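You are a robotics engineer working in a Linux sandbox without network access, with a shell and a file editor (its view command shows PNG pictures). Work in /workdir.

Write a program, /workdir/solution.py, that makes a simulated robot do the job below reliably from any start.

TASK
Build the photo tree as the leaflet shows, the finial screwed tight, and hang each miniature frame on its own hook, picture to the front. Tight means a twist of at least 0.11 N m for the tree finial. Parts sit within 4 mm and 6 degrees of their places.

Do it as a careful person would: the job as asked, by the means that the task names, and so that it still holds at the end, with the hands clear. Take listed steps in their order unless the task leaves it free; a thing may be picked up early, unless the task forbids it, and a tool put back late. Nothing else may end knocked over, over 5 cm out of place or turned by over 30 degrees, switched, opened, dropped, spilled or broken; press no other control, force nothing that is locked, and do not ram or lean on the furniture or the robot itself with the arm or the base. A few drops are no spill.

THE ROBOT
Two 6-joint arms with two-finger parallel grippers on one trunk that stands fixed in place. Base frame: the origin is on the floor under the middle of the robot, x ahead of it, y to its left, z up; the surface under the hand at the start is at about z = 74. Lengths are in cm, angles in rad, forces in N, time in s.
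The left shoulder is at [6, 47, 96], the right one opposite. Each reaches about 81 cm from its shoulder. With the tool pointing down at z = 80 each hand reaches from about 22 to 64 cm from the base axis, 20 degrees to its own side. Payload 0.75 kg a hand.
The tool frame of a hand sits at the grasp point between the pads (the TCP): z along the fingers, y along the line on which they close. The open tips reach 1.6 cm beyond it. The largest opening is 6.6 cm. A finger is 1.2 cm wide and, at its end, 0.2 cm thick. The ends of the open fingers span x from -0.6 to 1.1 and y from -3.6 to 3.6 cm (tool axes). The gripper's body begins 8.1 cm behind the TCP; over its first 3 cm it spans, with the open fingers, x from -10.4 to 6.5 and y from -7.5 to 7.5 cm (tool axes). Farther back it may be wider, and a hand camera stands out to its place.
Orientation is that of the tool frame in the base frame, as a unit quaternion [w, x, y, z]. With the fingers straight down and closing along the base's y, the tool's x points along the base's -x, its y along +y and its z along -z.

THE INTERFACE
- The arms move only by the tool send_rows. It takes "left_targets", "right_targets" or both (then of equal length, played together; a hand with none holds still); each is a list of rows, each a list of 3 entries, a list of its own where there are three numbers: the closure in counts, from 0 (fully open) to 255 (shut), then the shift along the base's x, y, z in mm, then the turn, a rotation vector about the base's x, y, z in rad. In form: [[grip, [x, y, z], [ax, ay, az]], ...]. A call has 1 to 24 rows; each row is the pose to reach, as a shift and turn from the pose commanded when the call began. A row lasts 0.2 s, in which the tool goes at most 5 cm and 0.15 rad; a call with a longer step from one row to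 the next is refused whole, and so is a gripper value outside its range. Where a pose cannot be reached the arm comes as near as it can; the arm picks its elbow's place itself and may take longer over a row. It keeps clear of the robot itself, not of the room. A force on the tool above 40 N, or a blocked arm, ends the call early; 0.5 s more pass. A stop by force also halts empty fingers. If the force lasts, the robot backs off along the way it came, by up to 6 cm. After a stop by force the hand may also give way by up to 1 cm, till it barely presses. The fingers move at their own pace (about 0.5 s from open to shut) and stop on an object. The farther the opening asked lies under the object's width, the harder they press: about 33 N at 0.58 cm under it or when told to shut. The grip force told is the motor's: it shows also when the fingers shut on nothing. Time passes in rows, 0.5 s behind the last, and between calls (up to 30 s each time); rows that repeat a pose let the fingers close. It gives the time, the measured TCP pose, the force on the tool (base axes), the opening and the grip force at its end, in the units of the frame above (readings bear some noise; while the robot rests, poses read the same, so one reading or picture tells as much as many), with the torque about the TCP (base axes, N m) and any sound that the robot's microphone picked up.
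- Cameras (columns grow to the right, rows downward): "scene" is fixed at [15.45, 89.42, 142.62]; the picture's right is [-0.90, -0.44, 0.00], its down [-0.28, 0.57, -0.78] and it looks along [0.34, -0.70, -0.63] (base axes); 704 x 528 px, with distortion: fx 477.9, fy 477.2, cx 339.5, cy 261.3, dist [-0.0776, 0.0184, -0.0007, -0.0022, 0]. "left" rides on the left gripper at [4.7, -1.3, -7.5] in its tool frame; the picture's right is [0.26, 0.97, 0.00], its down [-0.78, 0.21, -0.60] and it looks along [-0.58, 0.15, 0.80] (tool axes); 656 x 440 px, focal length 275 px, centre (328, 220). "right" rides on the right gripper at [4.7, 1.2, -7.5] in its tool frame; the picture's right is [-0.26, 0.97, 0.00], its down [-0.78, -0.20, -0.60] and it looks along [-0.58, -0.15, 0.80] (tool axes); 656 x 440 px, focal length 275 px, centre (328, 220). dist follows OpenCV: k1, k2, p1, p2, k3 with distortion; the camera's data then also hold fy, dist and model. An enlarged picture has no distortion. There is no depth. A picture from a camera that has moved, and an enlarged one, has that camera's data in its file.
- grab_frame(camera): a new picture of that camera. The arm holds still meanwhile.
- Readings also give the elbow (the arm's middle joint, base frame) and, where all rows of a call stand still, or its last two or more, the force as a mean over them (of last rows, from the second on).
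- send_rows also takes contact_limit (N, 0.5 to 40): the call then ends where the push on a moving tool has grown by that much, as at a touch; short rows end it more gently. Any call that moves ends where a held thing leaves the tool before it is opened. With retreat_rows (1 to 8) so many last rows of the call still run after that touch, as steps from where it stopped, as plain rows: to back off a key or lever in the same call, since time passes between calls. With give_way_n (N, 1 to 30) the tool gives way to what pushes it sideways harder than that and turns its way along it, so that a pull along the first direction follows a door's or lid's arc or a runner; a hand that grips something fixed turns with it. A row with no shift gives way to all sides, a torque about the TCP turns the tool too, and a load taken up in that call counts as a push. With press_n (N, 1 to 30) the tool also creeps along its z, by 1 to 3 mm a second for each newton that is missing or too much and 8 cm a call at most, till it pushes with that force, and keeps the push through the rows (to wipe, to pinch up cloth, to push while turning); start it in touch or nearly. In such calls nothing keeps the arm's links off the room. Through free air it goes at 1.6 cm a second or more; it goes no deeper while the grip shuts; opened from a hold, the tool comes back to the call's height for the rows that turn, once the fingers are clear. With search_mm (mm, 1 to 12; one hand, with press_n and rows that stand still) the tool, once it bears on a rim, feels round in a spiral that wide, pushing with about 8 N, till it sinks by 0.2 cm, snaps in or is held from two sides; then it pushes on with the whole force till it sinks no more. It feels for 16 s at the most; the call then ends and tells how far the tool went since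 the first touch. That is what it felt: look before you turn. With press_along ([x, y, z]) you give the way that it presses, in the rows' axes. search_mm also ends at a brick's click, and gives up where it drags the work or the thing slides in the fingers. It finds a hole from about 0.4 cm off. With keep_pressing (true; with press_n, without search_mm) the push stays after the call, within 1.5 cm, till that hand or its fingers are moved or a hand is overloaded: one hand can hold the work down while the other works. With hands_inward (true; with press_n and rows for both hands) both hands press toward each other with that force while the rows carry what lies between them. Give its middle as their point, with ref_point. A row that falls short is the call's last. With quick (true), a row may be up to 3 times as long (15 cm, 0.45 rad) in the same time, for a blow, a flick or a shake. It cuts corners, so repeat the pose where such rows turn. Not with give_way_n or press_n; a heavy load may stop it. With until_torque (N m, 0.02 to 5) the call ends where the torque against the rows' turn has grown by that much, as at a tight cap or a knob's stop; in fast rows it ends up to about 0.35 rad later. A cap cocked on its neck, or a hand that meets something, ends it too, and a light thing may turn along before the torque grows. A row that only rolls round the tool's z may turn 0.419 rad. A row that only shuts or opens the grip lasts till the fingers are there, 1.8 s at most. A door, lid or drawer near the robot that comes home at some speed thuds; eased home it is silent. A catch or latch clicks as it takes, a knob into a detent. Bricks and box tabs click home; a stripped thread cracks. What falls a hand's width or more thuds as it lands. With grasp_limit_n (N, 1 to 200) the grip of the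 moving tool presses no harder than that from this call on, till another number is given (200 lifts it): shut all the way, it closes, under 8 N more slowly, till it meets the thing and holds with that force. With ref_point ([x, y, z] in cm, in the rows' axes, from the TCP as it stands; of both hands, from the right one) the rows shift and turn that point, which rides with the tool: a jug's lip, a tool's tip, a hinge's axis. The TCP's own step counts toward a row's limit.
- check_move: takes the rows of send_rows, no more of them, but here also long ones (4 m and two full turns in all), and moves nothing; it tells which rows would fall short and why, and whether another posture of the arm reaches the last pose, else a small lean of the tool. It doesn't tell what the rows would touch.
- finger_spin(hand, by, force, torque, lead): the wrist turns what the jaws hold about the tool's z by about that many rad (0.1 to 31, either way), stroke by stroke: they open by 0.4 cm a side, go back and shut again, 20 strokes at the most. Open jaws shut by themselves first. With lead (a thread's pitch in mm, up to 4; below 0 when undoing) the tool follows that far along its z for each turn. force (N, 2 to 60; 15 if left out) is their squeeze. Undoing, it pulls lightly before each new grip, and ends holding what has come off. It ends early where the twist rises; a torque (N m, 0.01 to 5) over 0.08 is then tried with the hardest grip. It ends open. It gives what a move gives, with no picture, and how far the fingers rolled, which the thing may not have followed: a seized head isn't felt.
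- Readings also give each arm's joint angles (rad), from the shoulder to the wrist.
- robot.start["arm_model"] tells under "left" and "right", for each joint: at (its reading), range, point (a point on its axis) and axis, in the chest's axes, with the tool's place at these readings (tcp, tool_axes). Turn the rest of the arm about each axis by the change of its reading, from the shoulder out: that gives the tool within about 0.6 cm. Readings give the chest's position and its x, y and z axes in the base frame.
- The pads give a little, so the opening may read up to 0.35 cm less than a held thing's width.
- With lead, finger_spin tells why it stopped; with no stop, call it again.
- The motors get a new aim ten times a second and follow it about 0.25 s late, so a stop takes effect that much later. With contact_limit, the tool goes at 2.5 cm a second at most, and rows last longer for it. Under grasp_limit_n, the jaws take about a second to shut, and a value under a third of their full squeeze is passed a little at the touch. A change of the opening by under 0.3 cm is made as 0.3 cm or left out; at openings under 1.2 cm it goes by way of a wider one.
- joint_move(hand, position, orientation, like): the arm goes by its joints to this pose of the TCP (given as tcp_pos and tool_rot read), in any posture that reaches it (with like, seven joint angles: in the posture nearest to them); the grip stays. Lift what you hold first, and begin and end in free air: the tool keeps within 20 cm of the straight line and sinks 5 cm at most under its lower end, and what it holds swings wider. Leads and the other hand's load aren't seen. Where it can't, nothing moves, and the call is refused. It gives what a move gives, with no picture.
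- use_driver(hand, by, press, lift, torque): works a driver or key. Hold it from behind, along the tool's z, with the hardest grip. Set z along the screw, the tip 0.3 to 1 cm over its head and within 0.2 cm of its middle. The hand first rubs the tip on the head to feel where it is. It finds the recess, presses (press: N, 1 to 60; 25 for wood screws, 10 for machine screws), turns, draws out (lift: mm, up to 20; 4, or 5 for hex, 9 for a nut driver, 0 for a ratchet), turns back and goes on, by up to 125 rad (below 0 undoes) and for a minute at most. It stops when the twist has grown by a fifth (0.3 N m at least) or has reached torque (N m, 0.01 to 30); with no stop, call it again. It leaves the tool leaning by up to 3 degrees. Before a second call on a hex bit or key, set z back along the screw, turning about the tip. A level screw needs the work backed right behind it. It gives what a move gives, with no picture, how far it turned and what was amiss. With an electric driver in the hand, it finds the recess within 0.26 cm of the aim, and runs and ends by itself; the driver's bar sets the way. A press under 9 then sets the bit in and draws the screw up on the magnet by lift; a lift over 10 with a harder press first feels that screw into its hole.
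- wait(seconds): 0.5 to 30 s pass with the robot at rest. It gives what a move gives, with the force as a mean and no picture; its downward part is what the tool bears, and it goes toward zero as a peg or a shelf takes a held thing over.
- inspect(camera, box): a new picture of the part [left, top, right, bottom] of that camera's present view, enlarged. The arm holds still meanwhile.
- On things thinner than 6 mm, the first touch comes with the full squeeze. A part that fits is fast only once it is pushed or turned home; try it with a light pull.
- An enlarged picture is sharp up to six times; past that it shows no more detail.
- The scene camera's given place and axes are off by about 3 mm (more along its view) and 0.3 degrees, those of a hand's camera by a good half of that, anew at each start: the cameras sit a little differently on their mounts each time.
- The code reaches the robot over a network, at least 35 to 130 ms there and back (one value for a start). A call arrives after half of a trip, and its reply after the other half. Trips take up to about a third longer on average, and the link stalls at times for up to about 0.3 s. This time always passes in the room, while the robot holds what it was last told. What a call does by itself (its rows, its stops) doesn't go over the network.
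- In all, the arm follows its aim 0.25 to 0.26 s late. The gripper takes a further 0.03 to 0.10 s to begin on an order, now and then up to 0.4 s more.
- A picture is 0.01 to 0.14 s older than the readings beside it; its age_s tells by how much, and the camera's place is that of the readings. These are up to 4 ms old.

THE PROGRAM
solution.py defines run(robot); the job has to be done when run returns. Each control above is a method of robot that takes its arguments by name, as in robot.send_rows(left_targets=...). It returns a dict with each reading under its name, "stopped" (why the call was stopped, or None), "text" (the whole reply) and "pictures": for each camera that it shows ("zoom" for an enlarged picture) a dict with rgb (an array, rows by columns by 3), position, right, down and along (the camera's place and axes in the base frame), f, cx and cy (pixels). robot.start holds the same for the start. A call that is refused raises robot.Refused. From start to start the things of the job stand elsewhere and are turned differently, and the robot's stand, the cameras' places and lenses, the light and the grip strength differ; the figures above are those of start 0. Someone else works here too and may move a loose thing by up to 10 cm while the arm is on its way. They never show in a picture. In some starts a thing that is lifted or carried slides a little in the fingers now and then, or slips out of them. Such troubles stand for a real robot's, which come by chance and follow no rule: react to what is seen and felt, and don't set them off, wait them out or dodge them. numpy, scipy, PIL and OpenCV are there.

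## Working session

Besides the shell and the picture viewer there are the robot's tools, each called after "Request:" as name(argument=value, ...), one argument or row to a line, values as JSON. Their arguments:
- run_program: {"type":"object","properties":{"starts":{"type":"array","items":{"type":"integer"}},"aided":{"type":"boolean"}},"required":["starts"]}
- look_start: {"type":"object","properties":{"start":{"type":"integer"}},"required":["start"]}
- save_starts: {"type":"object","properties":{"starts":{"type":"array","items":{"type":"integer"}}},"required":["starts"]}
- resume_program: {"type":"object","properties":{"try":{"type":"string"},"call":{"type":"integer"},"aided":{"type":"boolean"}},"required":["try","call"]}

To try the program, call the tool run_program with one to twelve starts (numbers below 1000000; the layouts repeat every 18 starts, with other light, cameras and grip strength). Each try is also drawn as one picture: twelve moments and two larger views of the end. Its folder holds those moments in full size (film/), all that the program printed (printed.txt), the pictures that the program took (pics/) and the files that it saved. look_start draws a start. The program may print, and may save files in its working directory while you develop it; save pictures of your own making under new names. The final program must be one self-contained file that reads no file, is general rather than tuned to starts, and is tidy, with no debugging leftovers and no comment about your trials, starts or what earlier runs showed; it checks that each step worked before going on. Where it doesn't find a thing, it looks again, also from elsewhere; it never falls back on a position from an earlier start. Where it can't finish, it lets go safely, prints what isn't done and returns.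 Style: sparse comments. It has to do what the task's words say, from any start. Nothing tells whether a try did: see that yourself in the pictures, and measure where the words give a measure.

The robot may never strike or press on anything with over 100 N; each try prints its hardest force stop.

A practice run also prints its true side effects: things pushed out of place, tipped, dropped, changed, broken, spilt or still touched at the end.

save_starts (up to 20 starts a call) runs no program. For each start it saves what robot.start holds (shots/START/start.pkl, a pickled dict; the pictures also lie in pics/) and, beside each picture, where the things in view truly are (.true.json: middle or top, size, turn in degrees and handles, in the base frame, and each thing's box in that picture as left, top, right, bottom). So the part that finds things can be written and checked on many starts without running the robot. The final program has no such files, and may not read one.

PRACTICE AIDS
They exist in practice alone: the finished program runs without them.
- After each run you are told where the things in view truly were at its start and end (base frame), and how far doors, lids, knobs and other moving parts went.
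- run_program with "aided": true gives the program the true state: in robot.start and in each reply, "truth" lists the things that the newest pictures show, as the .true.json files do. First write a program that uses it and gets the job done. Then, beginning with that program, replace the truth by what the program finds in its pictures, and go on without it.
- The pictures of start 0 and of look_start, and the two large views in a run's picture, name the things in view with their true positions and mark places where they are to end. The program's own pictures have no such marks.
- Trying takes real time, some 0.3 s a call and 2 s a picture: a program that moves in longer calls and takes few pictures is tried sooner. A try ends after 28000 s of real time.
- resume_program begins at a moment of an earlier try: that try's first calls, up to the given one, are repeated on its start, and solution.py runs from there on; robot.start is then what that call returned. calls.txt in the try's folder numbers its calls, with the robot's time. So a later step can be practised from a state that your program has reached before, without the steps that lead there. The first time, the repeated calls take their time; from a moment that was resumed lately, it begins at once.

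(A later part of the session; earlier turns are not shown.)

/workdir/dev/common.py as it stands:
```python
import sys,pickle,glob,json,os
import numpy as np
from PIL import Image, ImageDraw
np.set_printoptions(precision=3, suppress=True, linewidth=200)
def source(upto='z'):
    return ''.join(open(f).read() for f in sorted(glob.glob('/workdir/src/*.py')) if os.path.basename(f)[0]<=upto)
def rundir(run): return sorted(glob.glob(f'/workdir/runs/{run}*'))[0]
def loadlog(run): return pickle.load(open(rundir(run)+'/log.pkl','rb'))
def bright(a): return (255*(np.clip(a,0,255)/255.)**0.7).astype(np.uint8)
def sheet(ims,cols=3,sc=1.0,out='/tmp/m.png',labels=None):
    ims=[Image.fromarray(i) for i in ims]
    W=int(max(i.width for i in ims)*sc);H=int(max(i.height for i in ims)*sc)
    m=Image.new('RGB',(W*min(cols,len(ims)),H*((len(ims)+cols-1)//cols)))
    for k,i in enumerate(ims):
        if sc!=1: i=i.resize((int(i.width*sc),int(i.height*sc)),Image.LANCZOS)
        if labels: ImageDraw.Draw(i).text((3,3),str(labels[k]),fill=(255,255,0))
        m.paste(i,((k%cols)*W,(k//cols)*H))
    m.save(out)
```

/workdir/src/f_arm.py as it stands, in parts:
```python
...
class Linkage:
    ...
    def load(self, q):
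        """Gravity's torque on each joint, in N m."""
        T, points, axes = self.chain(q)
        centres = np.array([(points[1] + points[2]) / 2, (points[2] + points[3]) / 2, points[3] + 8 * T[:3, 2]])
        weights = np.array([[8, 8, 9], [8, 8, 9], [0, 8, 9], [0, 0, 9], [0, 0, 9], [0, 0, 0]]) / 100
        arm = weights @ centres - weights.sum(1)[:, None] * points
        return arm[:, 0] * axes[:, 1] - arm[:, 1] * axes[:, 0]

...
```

View /tmp/m.png

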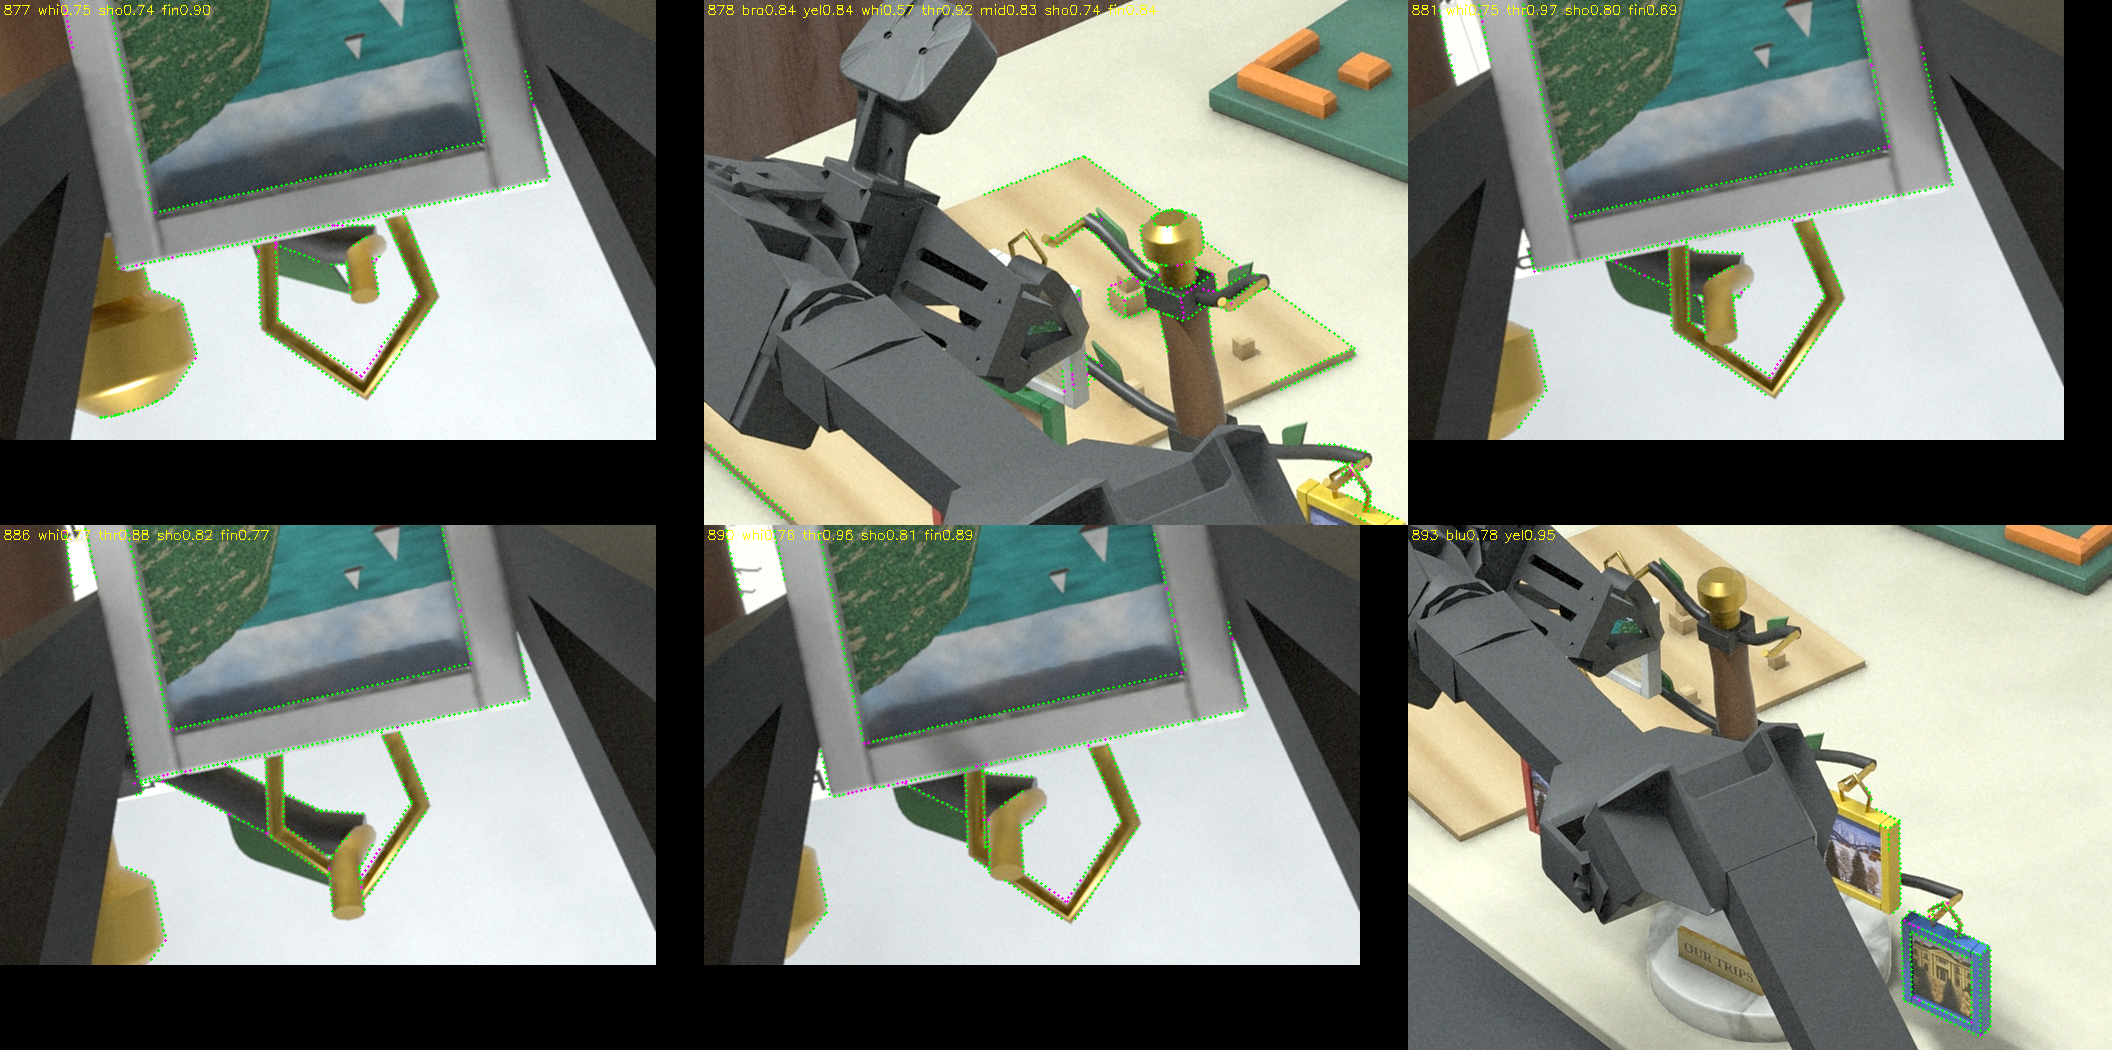

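```bash
cd /workdir && C=2 python3 dev/show.py 043_start46 894 895 896 897; python3 - <<'E'
import pickle,numpy as np
st,log=pickle.load(open('/workdir/runs/043_start46/log.pkl','rb'))
for c in range(876,893):
    n,k,d=log[c-1]
    if n=='send_rows': print(c,d['right_joint angles'])
E
cat src/i_find.py
```

```text
876 [1.475, 0.935, 0.0, 0.665, -1.059, 1.379, 1.452]
879 [1.421, 1.042, 0.0, 0.41, -0.974, 1.431, 1.3]
880 [1.422, 1.051, 0.0, 0.403, -0.977, 1.443, 1.297]
882 [1.408, 1.051, 0.0, 0.405, -0.969, 1.438, 1.297]
883 [1.407, 1.054, 0.0, 0.401, -0.969, 1.443, 1.295]
884 [1.407, 1.073, 0.0, 0.339, -0.967, 1.461, 1.269]
885 [1.408, 1.042, 0.0, 0.438, -0.969, 1.436, 1.306]
887 [1.407, 1.045, 0.0, 0.417, -0.981, 1.435, 1.302]
888 [1.405, 1.035, 0.0, 0.415, -0.983, 1.436, 1.314]
889 [1.405, 1.025, 0.0, 0.449, -0.983, 1.426, 1.323]
891 [1.403, 1.03, 0.0, 0.433, -0.979, 1.433, 1.314]
892 [1.457, 0.958, 0.0, 0.56, -0.991, 1.452, 1.391]
# ---------------------------------------------------------------- finding things

RESTING = {"board": [np.eye(4)], "foot": [np.eye(4)],
           "trunk": [np.eye(4)] + [turn(X, 90) @ turn(Z, a) for a in (0, 30, 60)],
           "branch": [turn(X, a) for a in (0, 61, -113, 180)],
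           "finial": [turn(X, a) for a in (0, 90, 72, 140, 180)],
           "frame": [turn(X, a) for a in (0, 90, -90)] + [turn(Y, a) for a in (90, -90)],
           "plate": [turn(X, a) for a in (0, -90)]}
PATTERNED = {"frame": 0.06, "plate": 0.15}
TABLE_AREA = grid(range(24, 78, 2), range(-58, 66, 2), [TABLE + 2])


def patch(point, radius):
    return TABLE_AREA[norm(TABLE_AREA[:, :2] - point[:2]) < radius]


def rest_on(model, R, height=0.0):
    return shift(z=height - (model.points @ R[2, :3]).min()) @ R


def outline_of(thing):
    return apply(thing.T, thing.model.points)


def pattern(picture, points, things):
    """How much the colour changes from point to point in this grid."""
    u, depth = picture.project(points)
    rgb = cv2.GaussianBlur(picture.rgb.astype(np.float32), (0, 0), 0.5 + 0.04 * picture.f / depth.mean())
    colour, seen = np.log(pick(rgb.transpose(2, 0, 1), u) + 4), picture.shows(points.reshape(-1, 3), things).reshape(depth.shape)
    steps = [(abs(c[:, :-2] + c[:, 2:] - 2 * c[:, 1:-1]).max(0))[s[:-2] & s[2:]] for c, s in ((colour, seen), (colour.swapaxes(1, 2), seen.T))]
    return np.concatenate(steps).mean() if seen.mean() > 0.4 else np.nan


class Finder(Site):
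    def __init__(self, robot):
        super().__init__(robot)
        self.branch_board = self.add("board", "branch board", BRANCH_BOARD)
        self.frame_board = self.add("board", "frame board", FRAME_BOARD)
        self.foot = self.add("foot", "foot", FOOT)
        kit = [("trunk", name, THREADED_TRUNK if name == "threaded trunk" else PLAIN_TRUNK) for name in TRUNK_SPOTS]
        kit += [("frame", *item) for item in FRAMES.items()] + [("branch", *item) for item in BRANCHES.items()]
        self.parts = {name: self.add(kind, name, model) for kind, name, model in kit + [("plate", "plate", PLATE), ("finial", "finial", FINIAL)]}
        self.parts["foot"] = self.foot

    def search(self, eye, area, margin=2):
        """A picture of the area, ready to be searched. None if the camera sees too little of it."""
        if not eye or self.lens(eye).shows(area).sum() < min(0.3 * len(area), 20):
            return None
        picture = self.shoot(eye, area, margin)
        fit(self.belief, picture, self.things, self.things)
        return Search(picture, self.things, area) if picture.shows(area).any() else None

    def views(self, area):
        """Searches of the area: from the scene camera, then piece by piece from the hands."""
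        for arm in self.arms:
            self.park(arm)
        yield self.search(self.scene, area)
        while len(area):
            target = area[(cdist(area, area) < 12).sum(1).argmax()]
            yield self.search(self.gaze(target, 30), patch(target, 18))
            area = area[norm(area - target) > 12]

    def candidates(self, thing, searches, rests, slop, count):
        model, loose = thing.model, thing.kind not in ("board", "foot")
        guesses = []
        for search, level in itertools.product(searches, (0.3 * loose, FOOT_TOP)[:1 + (loose and self.foot in self.things)]):
            T = search.guesses(model, [rest_on(model, R, level) for R in rests], (0, 360) if loose else (-165, -15), count)
            off_foot = norm(T[:, :2] @ np.r_[model.centre, 1] - self.foot.T[:2, 3]) if self.foot in self.things else np.full(len(T), 99)
            guesses.append(T[off_foot < 8 if level == FOOT_TOP else (off_foot > 6.5) | (np.arange(len(T)) == 0)])
        return climb(searches, model, np.concatenate(guesses), slop, loose)

    def locate(self, thing, areas=(), berths=()):
        """Find a thing: at one of these berths, in one of these areas, or else anywhere on the table."""
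        self.lose(thing)
        for area in [*areas, TABLE_AREA]:
            for board in [t for t in self.things if t.kind == thing.kind == "board"]:
                area = area[board.model.depth(apply(inv(board.T), area)) > 7]
            for search in filter(None, self.views(area)):
                slop = 0.5 + thing.model.radius / 20
                found = self.candidates(thing, [search], RESTING[thing.kind], slop, 60000)
                if berths:
                    found += climb([search], thing.model, np.array([berth.T for berth in berths]), 0.4, True)
                for T, score in sorted(found, key=lambda option: -option[1])[:3]:
                    note("candidate", thing.name, np.round(T[:3, 3], 1), f"{score:.2f}", search.picture.eye.name)  #D
                    if score > 0.5 and self.pin_down(thing, T, berths):
                        return
        raise Trouble(f"the {thing.name} is nowhere to be seen")

    def pin_down(self, thing, T, berths):
        """Look closely where the thing seems to be, from two sides if possible, and settle on its pose."""
        model, centre, loose = thing.model, apply(T, thing.model.centre), thing.kind not in ("board", "foot")
        area = np.vstack([apply(T, model.cloud[::9]), patch(centre, min(model.radius, 5) + 1)])
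        searches = [self.search(self.scene, area)]
        if thing.kind != "board" or not searches[0]:
            searches.append(self.search(self.gaze(centre, 20 + model.radius / 2), area))
        searches = list(filter(None, searches))
        if not searches:
            return False
        slop = 0.3 + model.radius / 30
        found = [self.candidates(thing, searches, [R], slop, 12000)[0] for R in RESTING[thing.kind]]
        found = [(*option, None) for option in found + climb(searches, model, np.array([T] * 20), slop, loose)]
        for berth in berths:
            if norm(apply(berth.T, model.centre) - centre) < 5 + model.radius:
                T, score = climb(searches, model, np.array([berth.T] * 10), 0.3, True)[0]
                if norm(apply(T, model.points) - apply(berth.T, model.points)).mean() < 0.9:
                    found.append((berth.T, score + 0.03, berth))
        note("rests", [f"{tilt_of(T):.0f}:{score:.2f}{'b' * bool(b)}" for T, score, b in found], len(searches))  #D
        T, score, berth = max(found, key=lambda option: option[1])
        least = 0.47 if not loose else 0.6 if berth or len(searches) > 1 else 0.68
        if score < least or (thing.kind == "board" and not self.stock(thing, T, searches)):
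            return False
        if berth:
            self.place(thing, berth.owner, berth.seat, spread(0.2, 0.3, 2, 4), berth)
        else:
            self.place(thing, None, T, spread(0.3, 0.3, 4, 4) if loose else spread(0.5, 0.02, 0.05, 3))
        sights = [fit(self.belief, search.picture, self.things, self.things).get(thing) for search in searches]
        note("pinned", thing.name, np.round(apply(thing.T, model.centre), 1), f"{yaw_of(thing.T):.0f} {tilt_of(thing.T):.0f}", [s and round(float(s.match.mean()), 2) for s in sights])  #D
        if max(s.match.mean() if s else 0 for s in sights) < (0.35 if thing.kind == "board" else 0.5):
            self.lose(thing)
        elif thing.kind in ("frame", "plate") and not berth:
            thing.tumbled = True
            self.read_face(thing, searches[-1].picture)
        return thing in self.things

    def read_face(self, part, picture):
        """A frame or the plate has the same outline either way round, but only its front is patterned."""
        eye = unit(apply(inv(part.T), picture.eye.T[:3, 3]) - part.model.centre)
        side, others, flip = np.sign(eye[1]), [t for t in self.things if t is not part], np.eye(4)
        bands = [(1.5, 2.35), (0.45, 1.3)] if part.kind == "plate" else [(1.1, 4.8)]
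        grids = [np.stack(np.meshgrid(np.arange(-1.5, 1.6, 0.2), [side * 0.2], np.arange(*band, 0.2)), -1)[0] for band in bands]
        busy = [pattern(picture, apply(part.T, points), others) for points in grids]
        note("face", part.name, np.round(eye, 2), np.round(busy, 3))  #D
        if abs(eye[1]) > 0.4 and np.isfinite(busy).all():
            front = max(busy) > PATTERNED[part.kind]
            if front == (side > 0):
                flip = turn(Z, 180)
            if front and np.argmax(busy):
                flip = flip @ pose(2 * part.model.centre) @ turn(Y, 180)
        self.turn_round(part, flip)

    def turn_round(self, part, flip):
        """Give a part another of the poses that look alike. What is known of its place stays."""
        before = part.axes()
        part.local = part.local @ flip
        F = np.eye(len(self.belief.cov))
        F[part.at, part.at] = np.linalg.solve(part.axes(), before)
        self.belief.cov = F @ self.belief.cov @ F.T

    def load_of(self, board):
        """The parts that come on this board, and the places that it has for them."""
        names, spots = (TRUNK_SPOTS, TRUNK_SPOTS.values()) if board is self.branch_board else ([*HOOKS, "plate"], [*HOLDERS, PLATE_SPOT])
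        return [self.parts[name] for name in names], np.array([shift(*at, BOARD_TOP) for at in spots])

    def stock(self, board, T, searches):
        """Place the parts that are seen standing on the board at this pose. Tells whether there are enough of them."""
        parts, seats = self.load_of(board)
        if set(parts) & set(self.things):
            return True
        scores = np.max([[search.score(part.model, T @ seats, 0.3) for part in parts] for search in searches], 0)
        pairs = [(i, k) for i, k in zip(*linear_sum_assignment(-scores)) if scores[i, k] > 0.52]
        note("stock", np.round(scores[linear_sum_assignment(-scores)], 2), [(parts[i].name[:3], int(k)) for i, k in pairs])  #D
        for i, k in pairs if len(pairs) > len(seats) / 2 else ():
            self.place(parts[i], board, seats[k], spread(0.1, 0.02, 0.4, 1.5))
        return len(pairs) > len(seats) / 2

    def restock(self, board):
        """Tell the parts on a board apart again, from close by."""
        parts, seats = self.load_of(board)
        area = np.vstack([apply(board.T @ seat, parts[0].model.cloud[::9]) for seat in seats])
        pictures = [self.shoot(eye, area, 2) for eye in (self.gaze(area.mean(0), 24), self.scene) if eye]
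        for picture in filter(None, pictures):
            fit(self.belief, picture, self.things, self.things)
        for part in parts:
            self.lose(part)
        self.stock(board, board.T, [Search(picture, self.things, area) for picture in pictures if picture and picture.shows(area).any()])

    def calibrate(self, arm, target):
        """Learn the arm's errors from two views of known things, and its camera's from the fingers."""
        for heading, opening in ((-20 * arm.side, OPEN), (-70 * arm.side, 2.0)):
            if self.gaze(target, 25, [arm], heading) or self.gaze(target, 32, [arm], heading):
                arm.jaws(opening)
                self.look(arm.camera)
                arm.fingers.model = finger_model(arm.opening)
                picture = self.shoot(arm.camera, apply(arm.T, grid([0.3], (-opening / 2 - 0.8, opening / 2 + 0.8), (1.6, -1.5))))
                picture.blockers = []
                fit(self.belief, picture, [arm.fingers], [arm.fingers])
                seen = self.look(arm.camera)
                note("calibrated", {t.name[:6]: f"{s.match.mean():.2f}" for t, s in seen.items()}, np.round(arm.error[:6] * 1000))  #D

    def find_edge(self):
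        """Measure where the table begins in front of the foot."""
        y, xs = self.foot.T[1, 3], np.arange(18, self.foot.T[0, 3] - 7, 0.25)
        area = grid(xs, y + np.arange(-12, 13), [TABLE])
        search = self.search(self.gaze(np.array([28, y, TABLE]), 30), area)
        if not search:
            raise Trouble("the table's edge cannot be seen")
        u = search.picture.project(area)[0]
        votes = ((pick(search.chance("table"), u) - 0.5) * pick(search.free, u)).reshape(len(xs), -1).sum(1)
        self.table.local[:2, 3] = xs[::-1][np.cumsum(votes[::-1]).argmax()], y
        note("edge", self.table.local[:2, 3], self.foot.T[:2, 3])  #D

    def homes(self, thing):
        """The berths in which a part may have come."""
        if thing.kind == "branch":
            seat = shift(*SEATS[thing.name], BOARD_TOP + 1.2)
            return [Berth("table", self.branch_board, seat @ turn(Z, a), [Z * 3.0]) for a in (90, -90)]
        board = self.branch_board if thing.kind == "trunk" else self.frame_board
        parts, seats = self.load_of(board)
        return [Berth("table", board, seat, [Z * 3.0]) for seat in seats if thing in parts]

    def survey(self):
        for board in (self.branch_board, self.frame_board):
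            self.locate(board)
        self.calibrate(self.right, self.frame_board.T[:3, 3])
        self.calibrate(self.left, self.branch_board.T[:3, 3])
        self.restock(self.branch_board)
        self.locate(self.foot, [patch((self.branch_board.T + self.frame_board.T)[:3, 3] / 2, 20)])
        self.find_edge()
        for thing in list(self.lost):
            board = self.frame_board if thing.kind in ("frame", "plate") else self.branch_board
            self.locate(thing, [patch(board.T[:3, 3], 30)], self.homes(thing))
```

View /tmp/m.png

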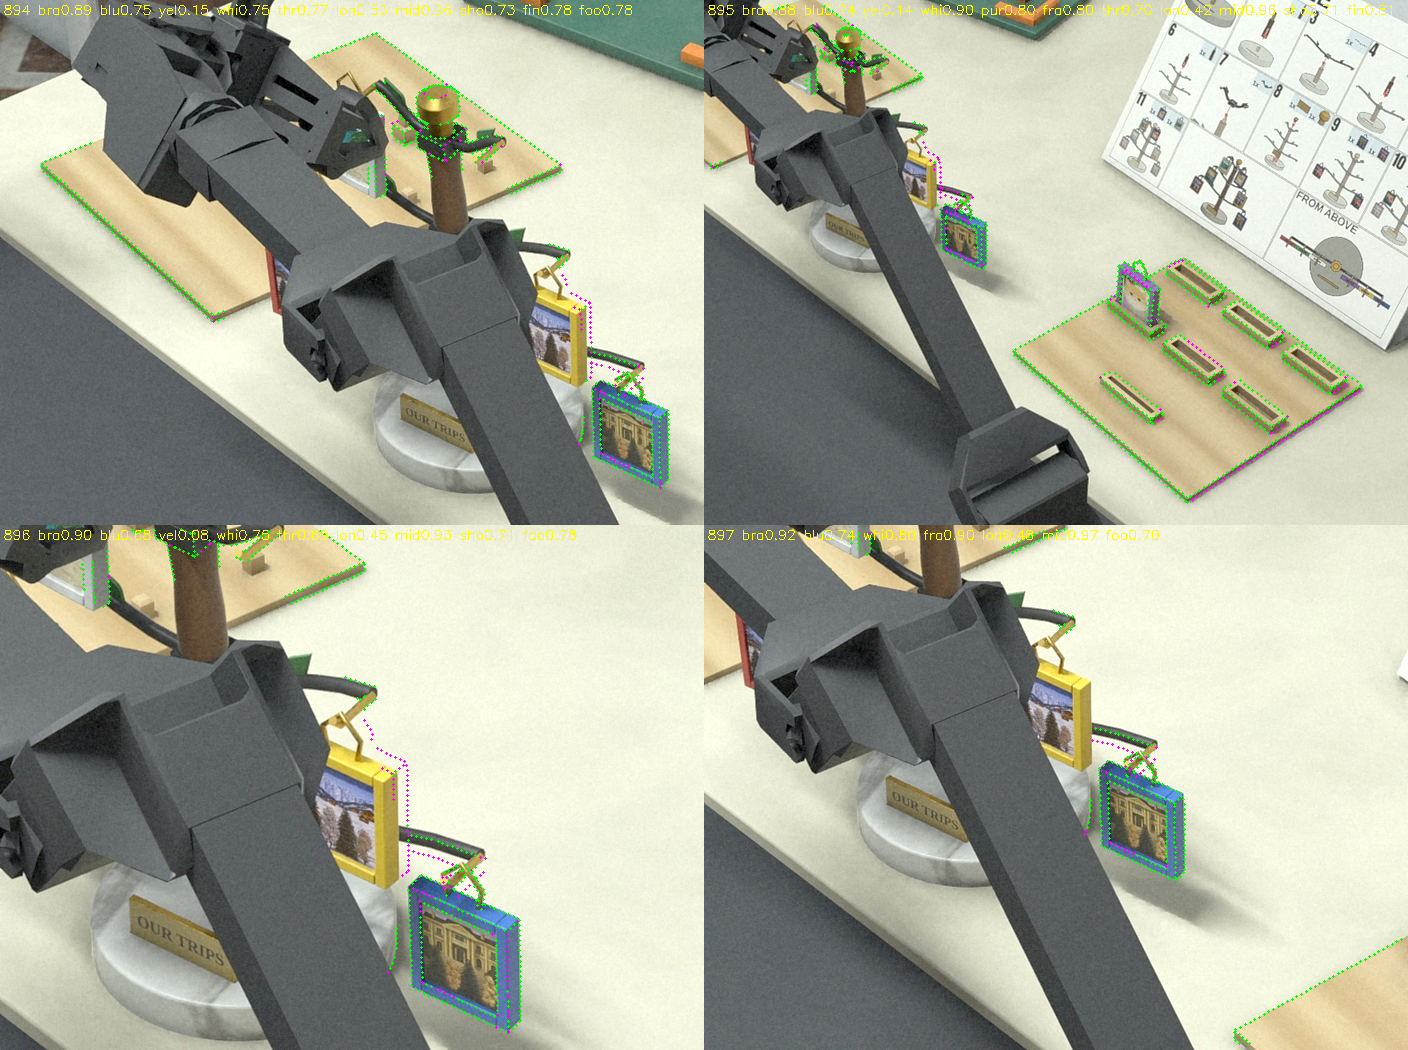

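```bash
cd /workdir && awk -F'[][]' '($2>=890 && $2<=1100)' runs/043_start57/notes.txt | grep -v "candidate" | cut -c1-150 | head -90
```

```text
[890] left white 0.56 [ 0.2 -0.3  0.1  0.5 -0.2  0.3]
[890] SNAP purple
[890] plan purple right ('peg', array([ 44.1, -26.3,  74.6])) [-1.  0.  0.  0.  0. -1.] 8.5
[897] confirm purple 0.73 [ 0.1 -0.5 -0.1]
[901] confirm purple 0.70 [-0.1  0.   0. ]
[904] gripped purple 5.08 5.2 [ 0.3  0.2  0.8  0.  -0.  -0.1]
[908] in hand purple 0.70 [-0.4  0.  -0.8 -0.  -0.2 -0. ]
[908] SNAP purple in hand
[908] plan purple right ('peg', array([ 44.1, -26.3,  74.6])) [-1.  0. -0.  0. -0. -1.] 7.9
[912] measure 0.72 0.77 [ 0.3  0.1 30.7 -0.2  0.  -0.2] slid [ 0.  -0.   0.1 -0.   0.1  0.1] doubt 0.022
[915] measure 0.76 0.79 [-2.8 -0.1 16.8 -0.1  5.9 -0.2] slid [ 0.1  0.   0.1 -0.   0.2  0.1] doubt 0.023
[920] ready [-0.1  0.9  7.7  0.  -0.1 -0. ]
[921]   down [-0.5  1.2  5.3  0.1  0.  -0. ] [0.4, 1.2, 11.0]
[922]   down [-1.9  1.7  4.1  0.4  0.4 -0.2] [4.4, 0.9, 13.8]
[923]   down [-2.2  2.1  3.7  0.6  0.5 -0.3] [4.3, 2.6, 17.3]
[924]   down [-2.2  2.5  3.7  0.7  0.5 -0. ] [-5.6, -0.2, 18.7]
[926] measure 0.67 0.81 [-3.5  1.4 12.2  0.4  6.  -0.1] slid [ 0.6 -0.4 -1.5  0.5  0.1 -0. ] doubt 0.025
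[929] measure 0.72 0.80 [-3.   1.6 11.9  1.3  5.4  0.1] slid [-0.8 -0.3 -0.1  0.4 -1.   0.1] doubt 0.024
[932] measure 0.73 0.82 [-2.6  1.7 11.7  2.7  5.1 -0.3] slid [-1.3 -0.1 -0.3  0.2 -1.6  0.2] doubt 0.023
[935] measure 0.68 0.82 [-1.9  1.8 10.5  7.8  4.6 -0.9] slid [-5.  -0.1  0.   0.1 -6.1  0.2] doubt 0.025
[938] measure 0.66 0.80 [-1.5  2.  10.7  8.5  4.5 -1. ] slid [-0.8 -0.1 -0.2  0.1 -0.9  0.1] doubt 0.024
[941] measure 0.67 0.82 [-1.1  1.5 10.7  8.8  4.5 -0.8] slid [-0.4  0.1 -0.4 -0.1 -0.4  0.2] doubt 0.024
[944] measure 0.66 0.78 [ 0.7  1.4 10.9  9.6  4.6 -0.7] slid [-0.8  0.2 -0.3 -0.2 -1.2  0.3] doubt 0.024
[945]   down [ 2.7  2.1  4.4 -0.2  0.6 -0.9] [-12.7, 0.6, 16.1]
[946]   down [ 1.1  2.5  2.6  0.6 -0.   0.3] [2.7, 1.3, 20.1]
[947]   down [0.2 1.6 1.1 0.6 0.3 0.2] [5.8, 3.9, 22.0]
[948]   down [ 0.7  1.7 -0.1  0.6  0.2  0.2] [-5.5, 0.3, 22.2]
[949]   down [ 1.6  1.2 -2.2  0.4  0.4 -0. ] [-3.6, 4.1, 23.8]
[950]   down [ 1.6  0.2 -5.3 -0.1  0.2 -0.1] [-9.0, 0.8, 24.5]
[951]   down [ 1.9 -0.5 -4.8 -0.  -0.6  0.2] [-13.6, -7.1, 20.6]
[952] DISTRUST right 0.56 0.45
[953] WEAK [('purple', array([0.42, 0.34]))]
[955] DISTRUST right 0.58 0.59
[956] WEAK [('purple', array([0.46, 0.46, 0.35]))]
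[959] measure 0.36 0.77 [ 0.5  7.2  1.2 12.7  1.1  3.2] slid [ -5.8   1.1  -7.6  -0.8 -12.5  -3.6] doubt 0.060
[965] WEAK [('purple', array([0.64, 0.34]))]
[966] DISTRUST right 0.47 0.75
[968] WEAK [('purple', array([0.58, 0.66, 0.3 ]))]
[970] DISTRUST right 0.59 0.53
[971] WEAK [('purple', array([0.63, 0.54, 0.23]))]
[971] measure 0.23 0.74 [-2.4  9.9 -0.3 10.   3.1 -1.9] slid [-16.3  -1.6  14.3   1.9  -9.9   2.1] doubt 0.069
[974] ready [-0.3  0.2  5.6 -0.   0.1 -0.1]
[975]   down [ 1.3 -0.9  1.8 -0.1 -0.3  0.3] [-5.5, -2.5, 4.2]
[976]   down [-0.3  1.3 -0.8  0.2 -0.   0. ] [-1.4, -0.2, 3.6]
[977]   down [-0.5  1.4 -5.   0.3 -0.  -0.1] [2.2, 0.8, 3.6]
[979] WEAK [('purple', array([0.83, 0.25]))]
[980] DISTRUST right 0.55 0.54
[982] WEAK [('purple', array([0.83, 0.83, 0.24]))]
[983] DISTRUST right 0.56 0.62
[985] WEAK [('purple', array([0.84, 0.83, 0.24]))]
[985] measure 0.24 0.38 [-3.2  1.4  1.7 -3.5  5.1  0.1] slid [ 4.  -0.1  3.1  0.6  5.1  0.6] doubt 0.175
[988] WEAK [('purple', array([0.84, 0.24]))]
[989] DISTRUST right 0.58 0.55
[991] WEAK [('purple', array([0.83, 0.82, 0.24]))]
[992] DISTRUST right 0.48 0.44
[993] DISTRUST right 0.45 0.48
[994] WEAK [('purple', array([0.44, 0.43, 0.23]))]
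[995] TROUBLE Missing(<<run_path>.Thing object at 0x7fe969e81de0>) purple watch:1805 < measure:1949 < coax:1967 < insert:1992 < set_down:2031
[995] SNAP trouble
[996] tree [0.04 0.01] [-0.39 -1.19 -2.23] [0.67 0.7  0.71]
[997] review {'purpl': '0.32'}
[998] review {'purpl': '0.23'}
[998] SNAP purple
[998] plan purple right ('peg', array([ 44.2, -26.4,  74.6])) [-1.    0.08  0.05 -0.09 -0.54 -0.84] 7.9
[1000] DISTRUST right 0.39 0.46
[1001] DISTRUST right 0.34 0.48
[1002] WEAK [('purple', array([0.4 , 0.45, 0.21])), ('frame board', array([0.39, 0.09, 0.86]))]
[1005] WEAK [('purple', array([0.83, 0.85, 0.2 ])), ('frame board', array([0.58, 0.14, 0.39]))]
[1006] DISTRUST right 0.48 0.63
[1008] WEAK [('purple', array([0.83, 0.86, 0.18])), ('frame board', array([0.52, 0.1 , 0.84]))]
[1008] measure 0.18 0.10 [  0.5 -12.5  32.9  -6.7  -0.5  -3.9] slid [ 4.9 -1.2 -0.6 -0.9  4.7  3.8] doubt 0.111
[1011] WEAK [('purple', array([0.85, 0.25]))]
[1012] DISTRUST right 0.52 0.79
[1014] WEAK [('purple', array([0.84, 0.85, 0.22]))]
[1017] WEAK [('purple', array([0.85, 0.85, 0.21]))]
[1017] measure 0.21 0.53 [-2.   3.3 20.4  0.1  6.8  0.6] slid [-0.1  1.2  0.2 -1.2  0.  -0.6] doubt 0.098
[1025] ready [ 0.  -1.1  6.2  0.   0.   0. ]
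[1026]   down [ 0.   1.1  2.4  0.2 -0.1 -0. ] [-13.6, -5.0, 3.2]
[1027]   down [ 0.6  0.1 -2.8  0.2 -0.1  0.1] [1.2, 0.5, 4.2]
[1028]   down [-0.1  1.3 -8.3  0.4  0.1 -0.2] [-5.5, -1.7, 4.2]
[1030] WEAK [('purple', array([0.83, 0.28]))]
[1033] WEAK [('purple', array([0.81, 0.81, 0.29]))]
[1035] DISTRUST right 0.58 0.59
[1036] WEAK [('purple', array([0.62, 0.56, 0.23]))]
[1036] measure 0.23 0.63 [-3.7  7.6 -3.4  6.1  6.5 -0.5] slid [-6.1  1.6 -0.  -0.5 -5.6 -0.8] doubt 0.064
[1039] WEAK [('purple', array([0.79, 0.3 ]))]
[1042] WEAK [('purple', array([0.84, 0.8 , 0.26]))]
[1044] DISTRUST right 0.55 0.57
[1045] WEAK [('purple', array([0.62, 0.52, 0.22]))]
[1045] measure 0.22 0.62 [-6.7  7.7 -0.8  5.8 10.7 -1.1] slid [ 1.1  5.2 -1.5 -3.9  0.3 -1.9] doubt 0.062
```

```bash
cd /workdir && C=3 python3 dev/show.py 043_start57 914 915 925 926 943 944 952 954 959
```

```text
(no output)
```

View /tmp/m.png

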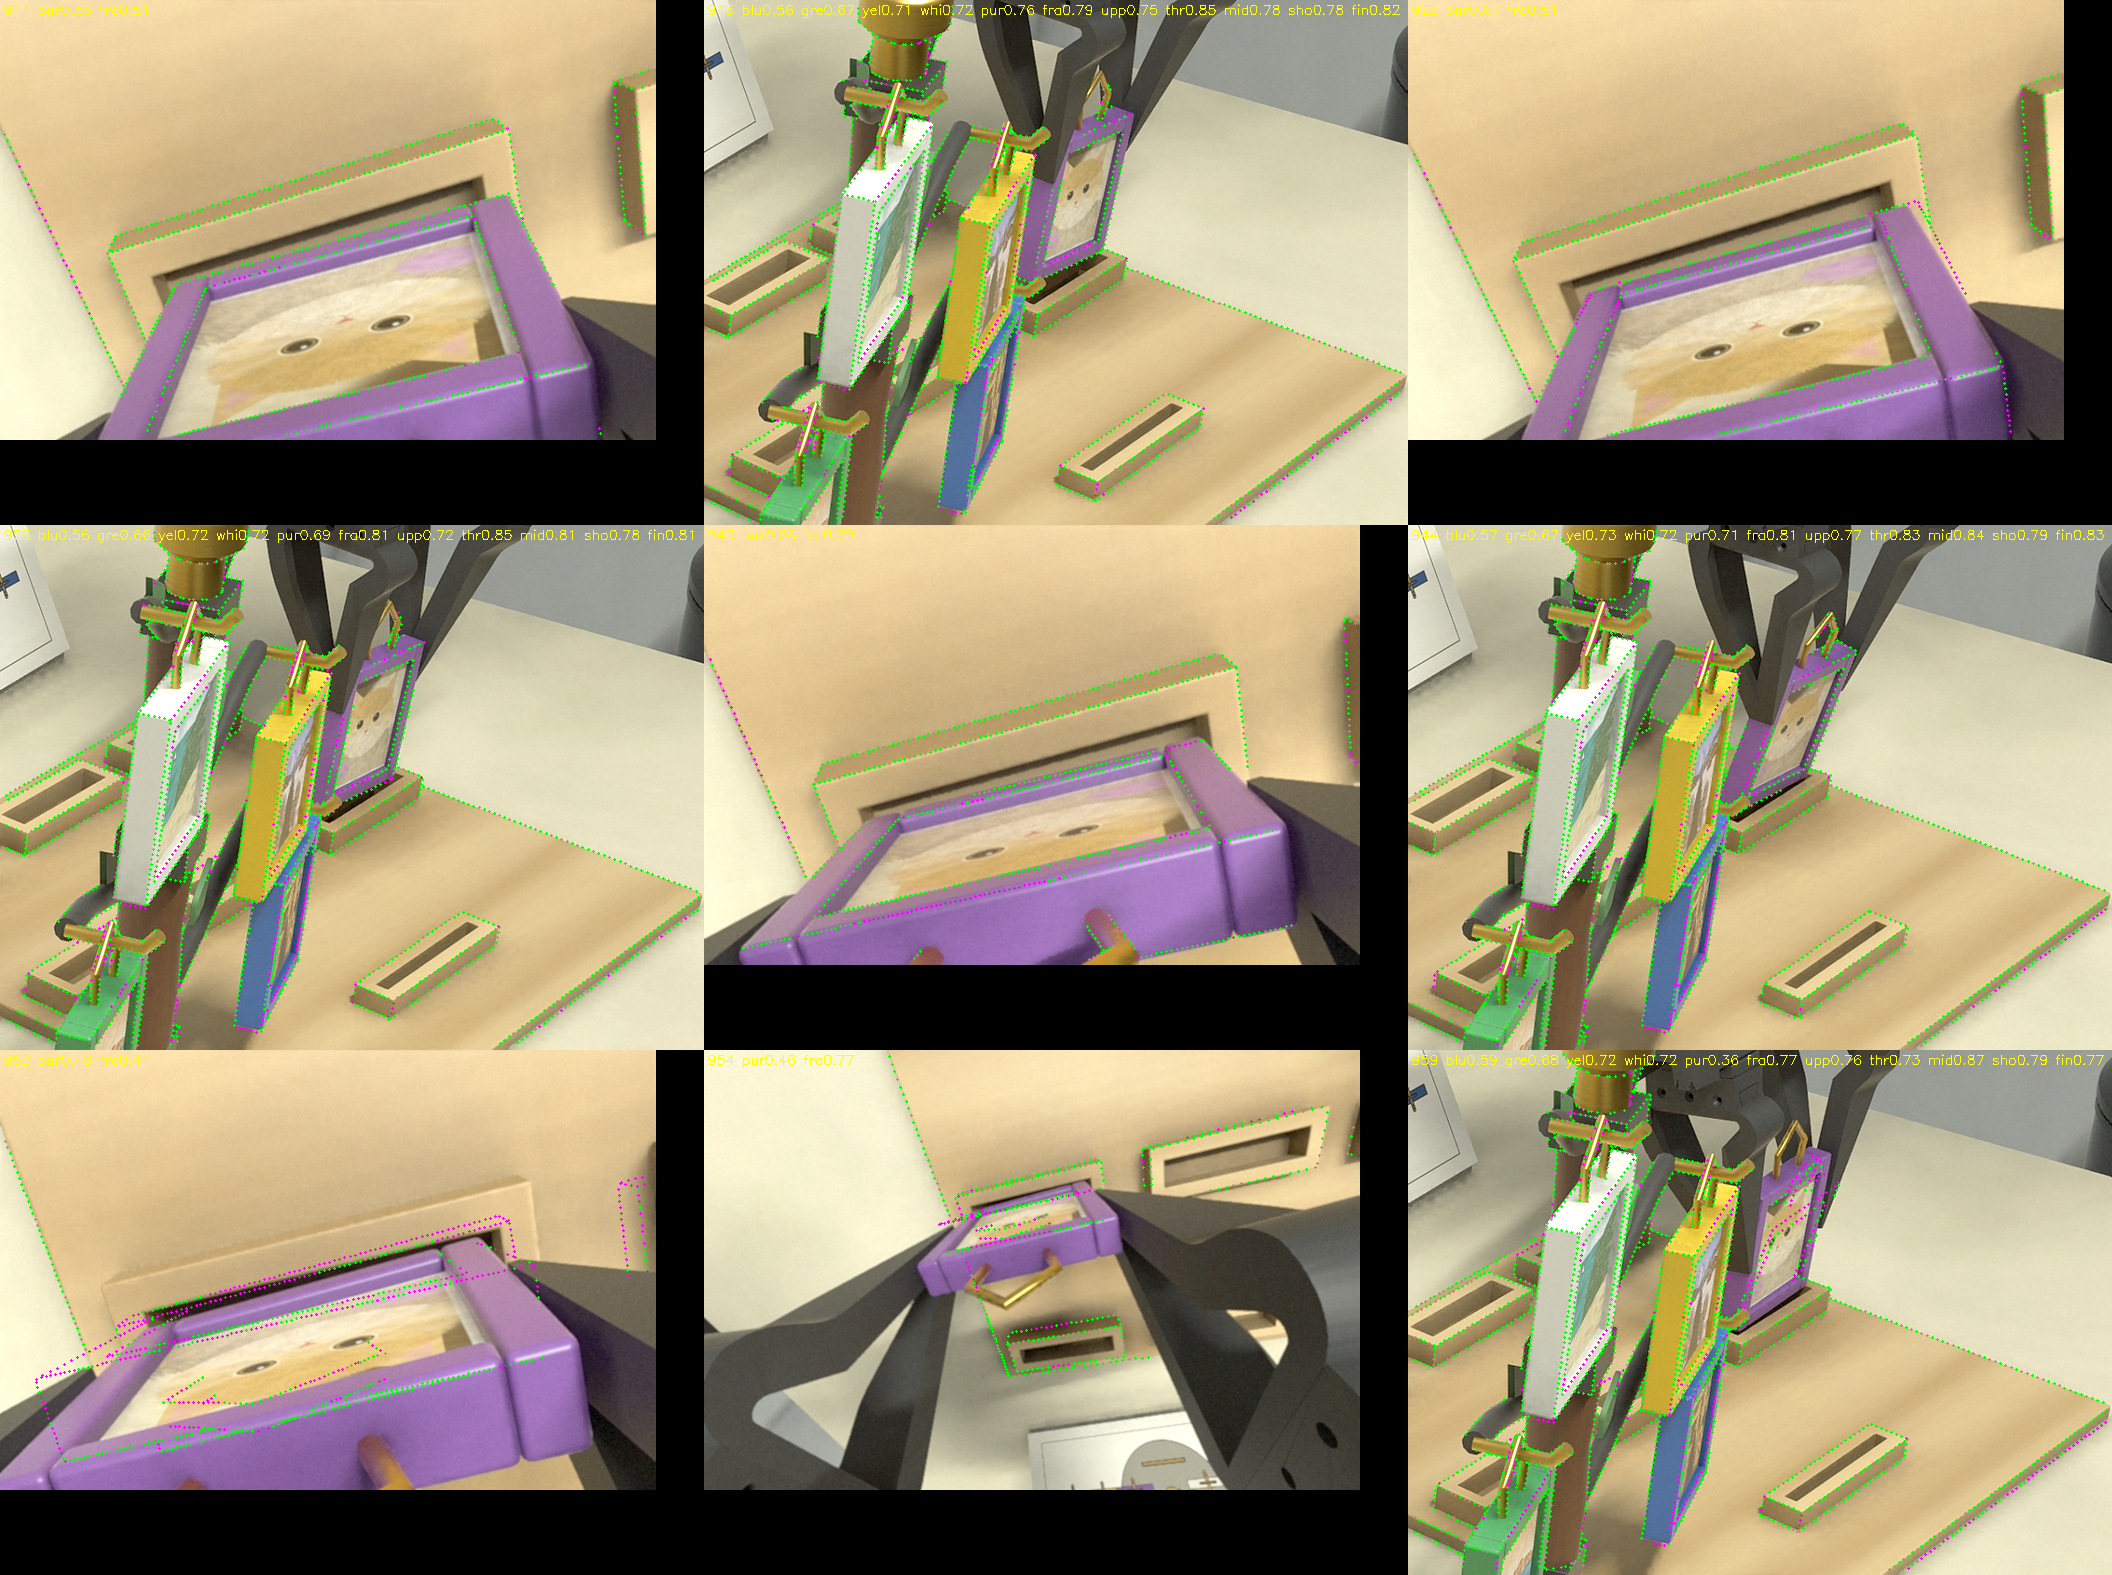

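```bash
cd /workdir && awk -F'[][]' '($2>=305 && $2<=400)' runs/043_start49/notes.txt | grep -v "candidate\|review\|SNAP\|tree" | cut -c1-150 | head -60; awk -F'[][]' '($2>=325 && $2<=342)' runs/043_start53/notes.txt | grep plan;  C=3 python3 dev/show.py 043_start49 318 319 340 341 361 362
```

```text
[305]   down [ 1.8  0.9 -0.1  0.2 -0.4  0.1] [4.1, -3.4, 9.6]
[306]   down [ 3.1  1.2 -0.2  0.4 -0.8 -0. ] [8.5, -7.7, 12.8]
[309] measure 0.82 0.77 [ 0.1 -0.1 -0.2  0.3  0.3  0.4] slid [ 1.7 -0.3 -0.9  0.1  1.6 -0.2] doubt 0.023
[314] left threaded trunk 0.78 [-0.6 -0.2 -0.1  0.4 -0.2 -1.5]
[314] shove short left [-1.  -5.9  0. ] [ 0.54 -0.2  -0.82]
[323] TROUBLE Missing(<<run_path>.Thing object at 0x7f87e0aaadb0>) short shove:2132 < bring:2070 < mount:2362 < work:2420 < build:2445
[331] RELOCATE short
[337] rests ['58:0.70', '60:0.85', '66:0.56', '154:0.29', '60:0.85'] 2
[337] pinned short [69.2 18.6 75.1] 60 61 [0.81, 0.69]
[337] shove short left [-3.  -5.2  0. ] [ 0.77  0.   -0.64]
[345] TROUBLE Missing(<<run_path>.Thing object at 0x7f87e0aaadb0>) short shove:2132 < bring:2070 < mount:2362 < work:2420 < build:2445
[353] RELOCATE short
[355] rests ['61:0.73', '62:0.88', '78:0.55', '156:0.38', '61:0.88'] 1
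[355] pinned short [69.  15.3 75.5] 57 61 [0.83]
[355] shove short left [-3.  -5.2  0. ] [ 0.59 -0.49 -0.64]
[366] TROUBLE Missing(<<run_path>.Thing object at 0x7f87e0aaadb0>) short shove:2132 < bring:2070 < mount:2362 < work:2420 < build:2445
[374] RELOCATE short
[376] rests ['60:0.71', '61:0.86', '84:0.50', '171:0.38', '63:0.86'] 1
[376] pinned short [68.7 12.9 75. ] 40 61 [0.82]
[376] shove short left [-3.  -5.2  0. ] [ 0.59 -0.49 -0.64]
[386] TROUBLE Missing(<<run_path>.Thing object at 0x7f87e0aaadb0>) short shove:2132 < bring:2070 < mount:2362 < work:2420 < build:2445
[394] RELOCATE short
[396] rests ['59:0.70', '62:0.85', '78:0.51', '165:0.44', '62:0.85'] 1
[396] pinned short [67.2  8.3 75.2] 27 61 [0.82]
[396] TROUBLE Trouble('no way to handle the short')  bring:2071 < mount:2362 < work:2420 < build:2445
[399] TROUBLE Trouble('no way to handle the short')  bring:2071 < mount:2362 < work:2420 < build:2445
[338] plan short left goal [-0.87  0.   -0.5   0.15  0.95 -0.27] 19.3
```

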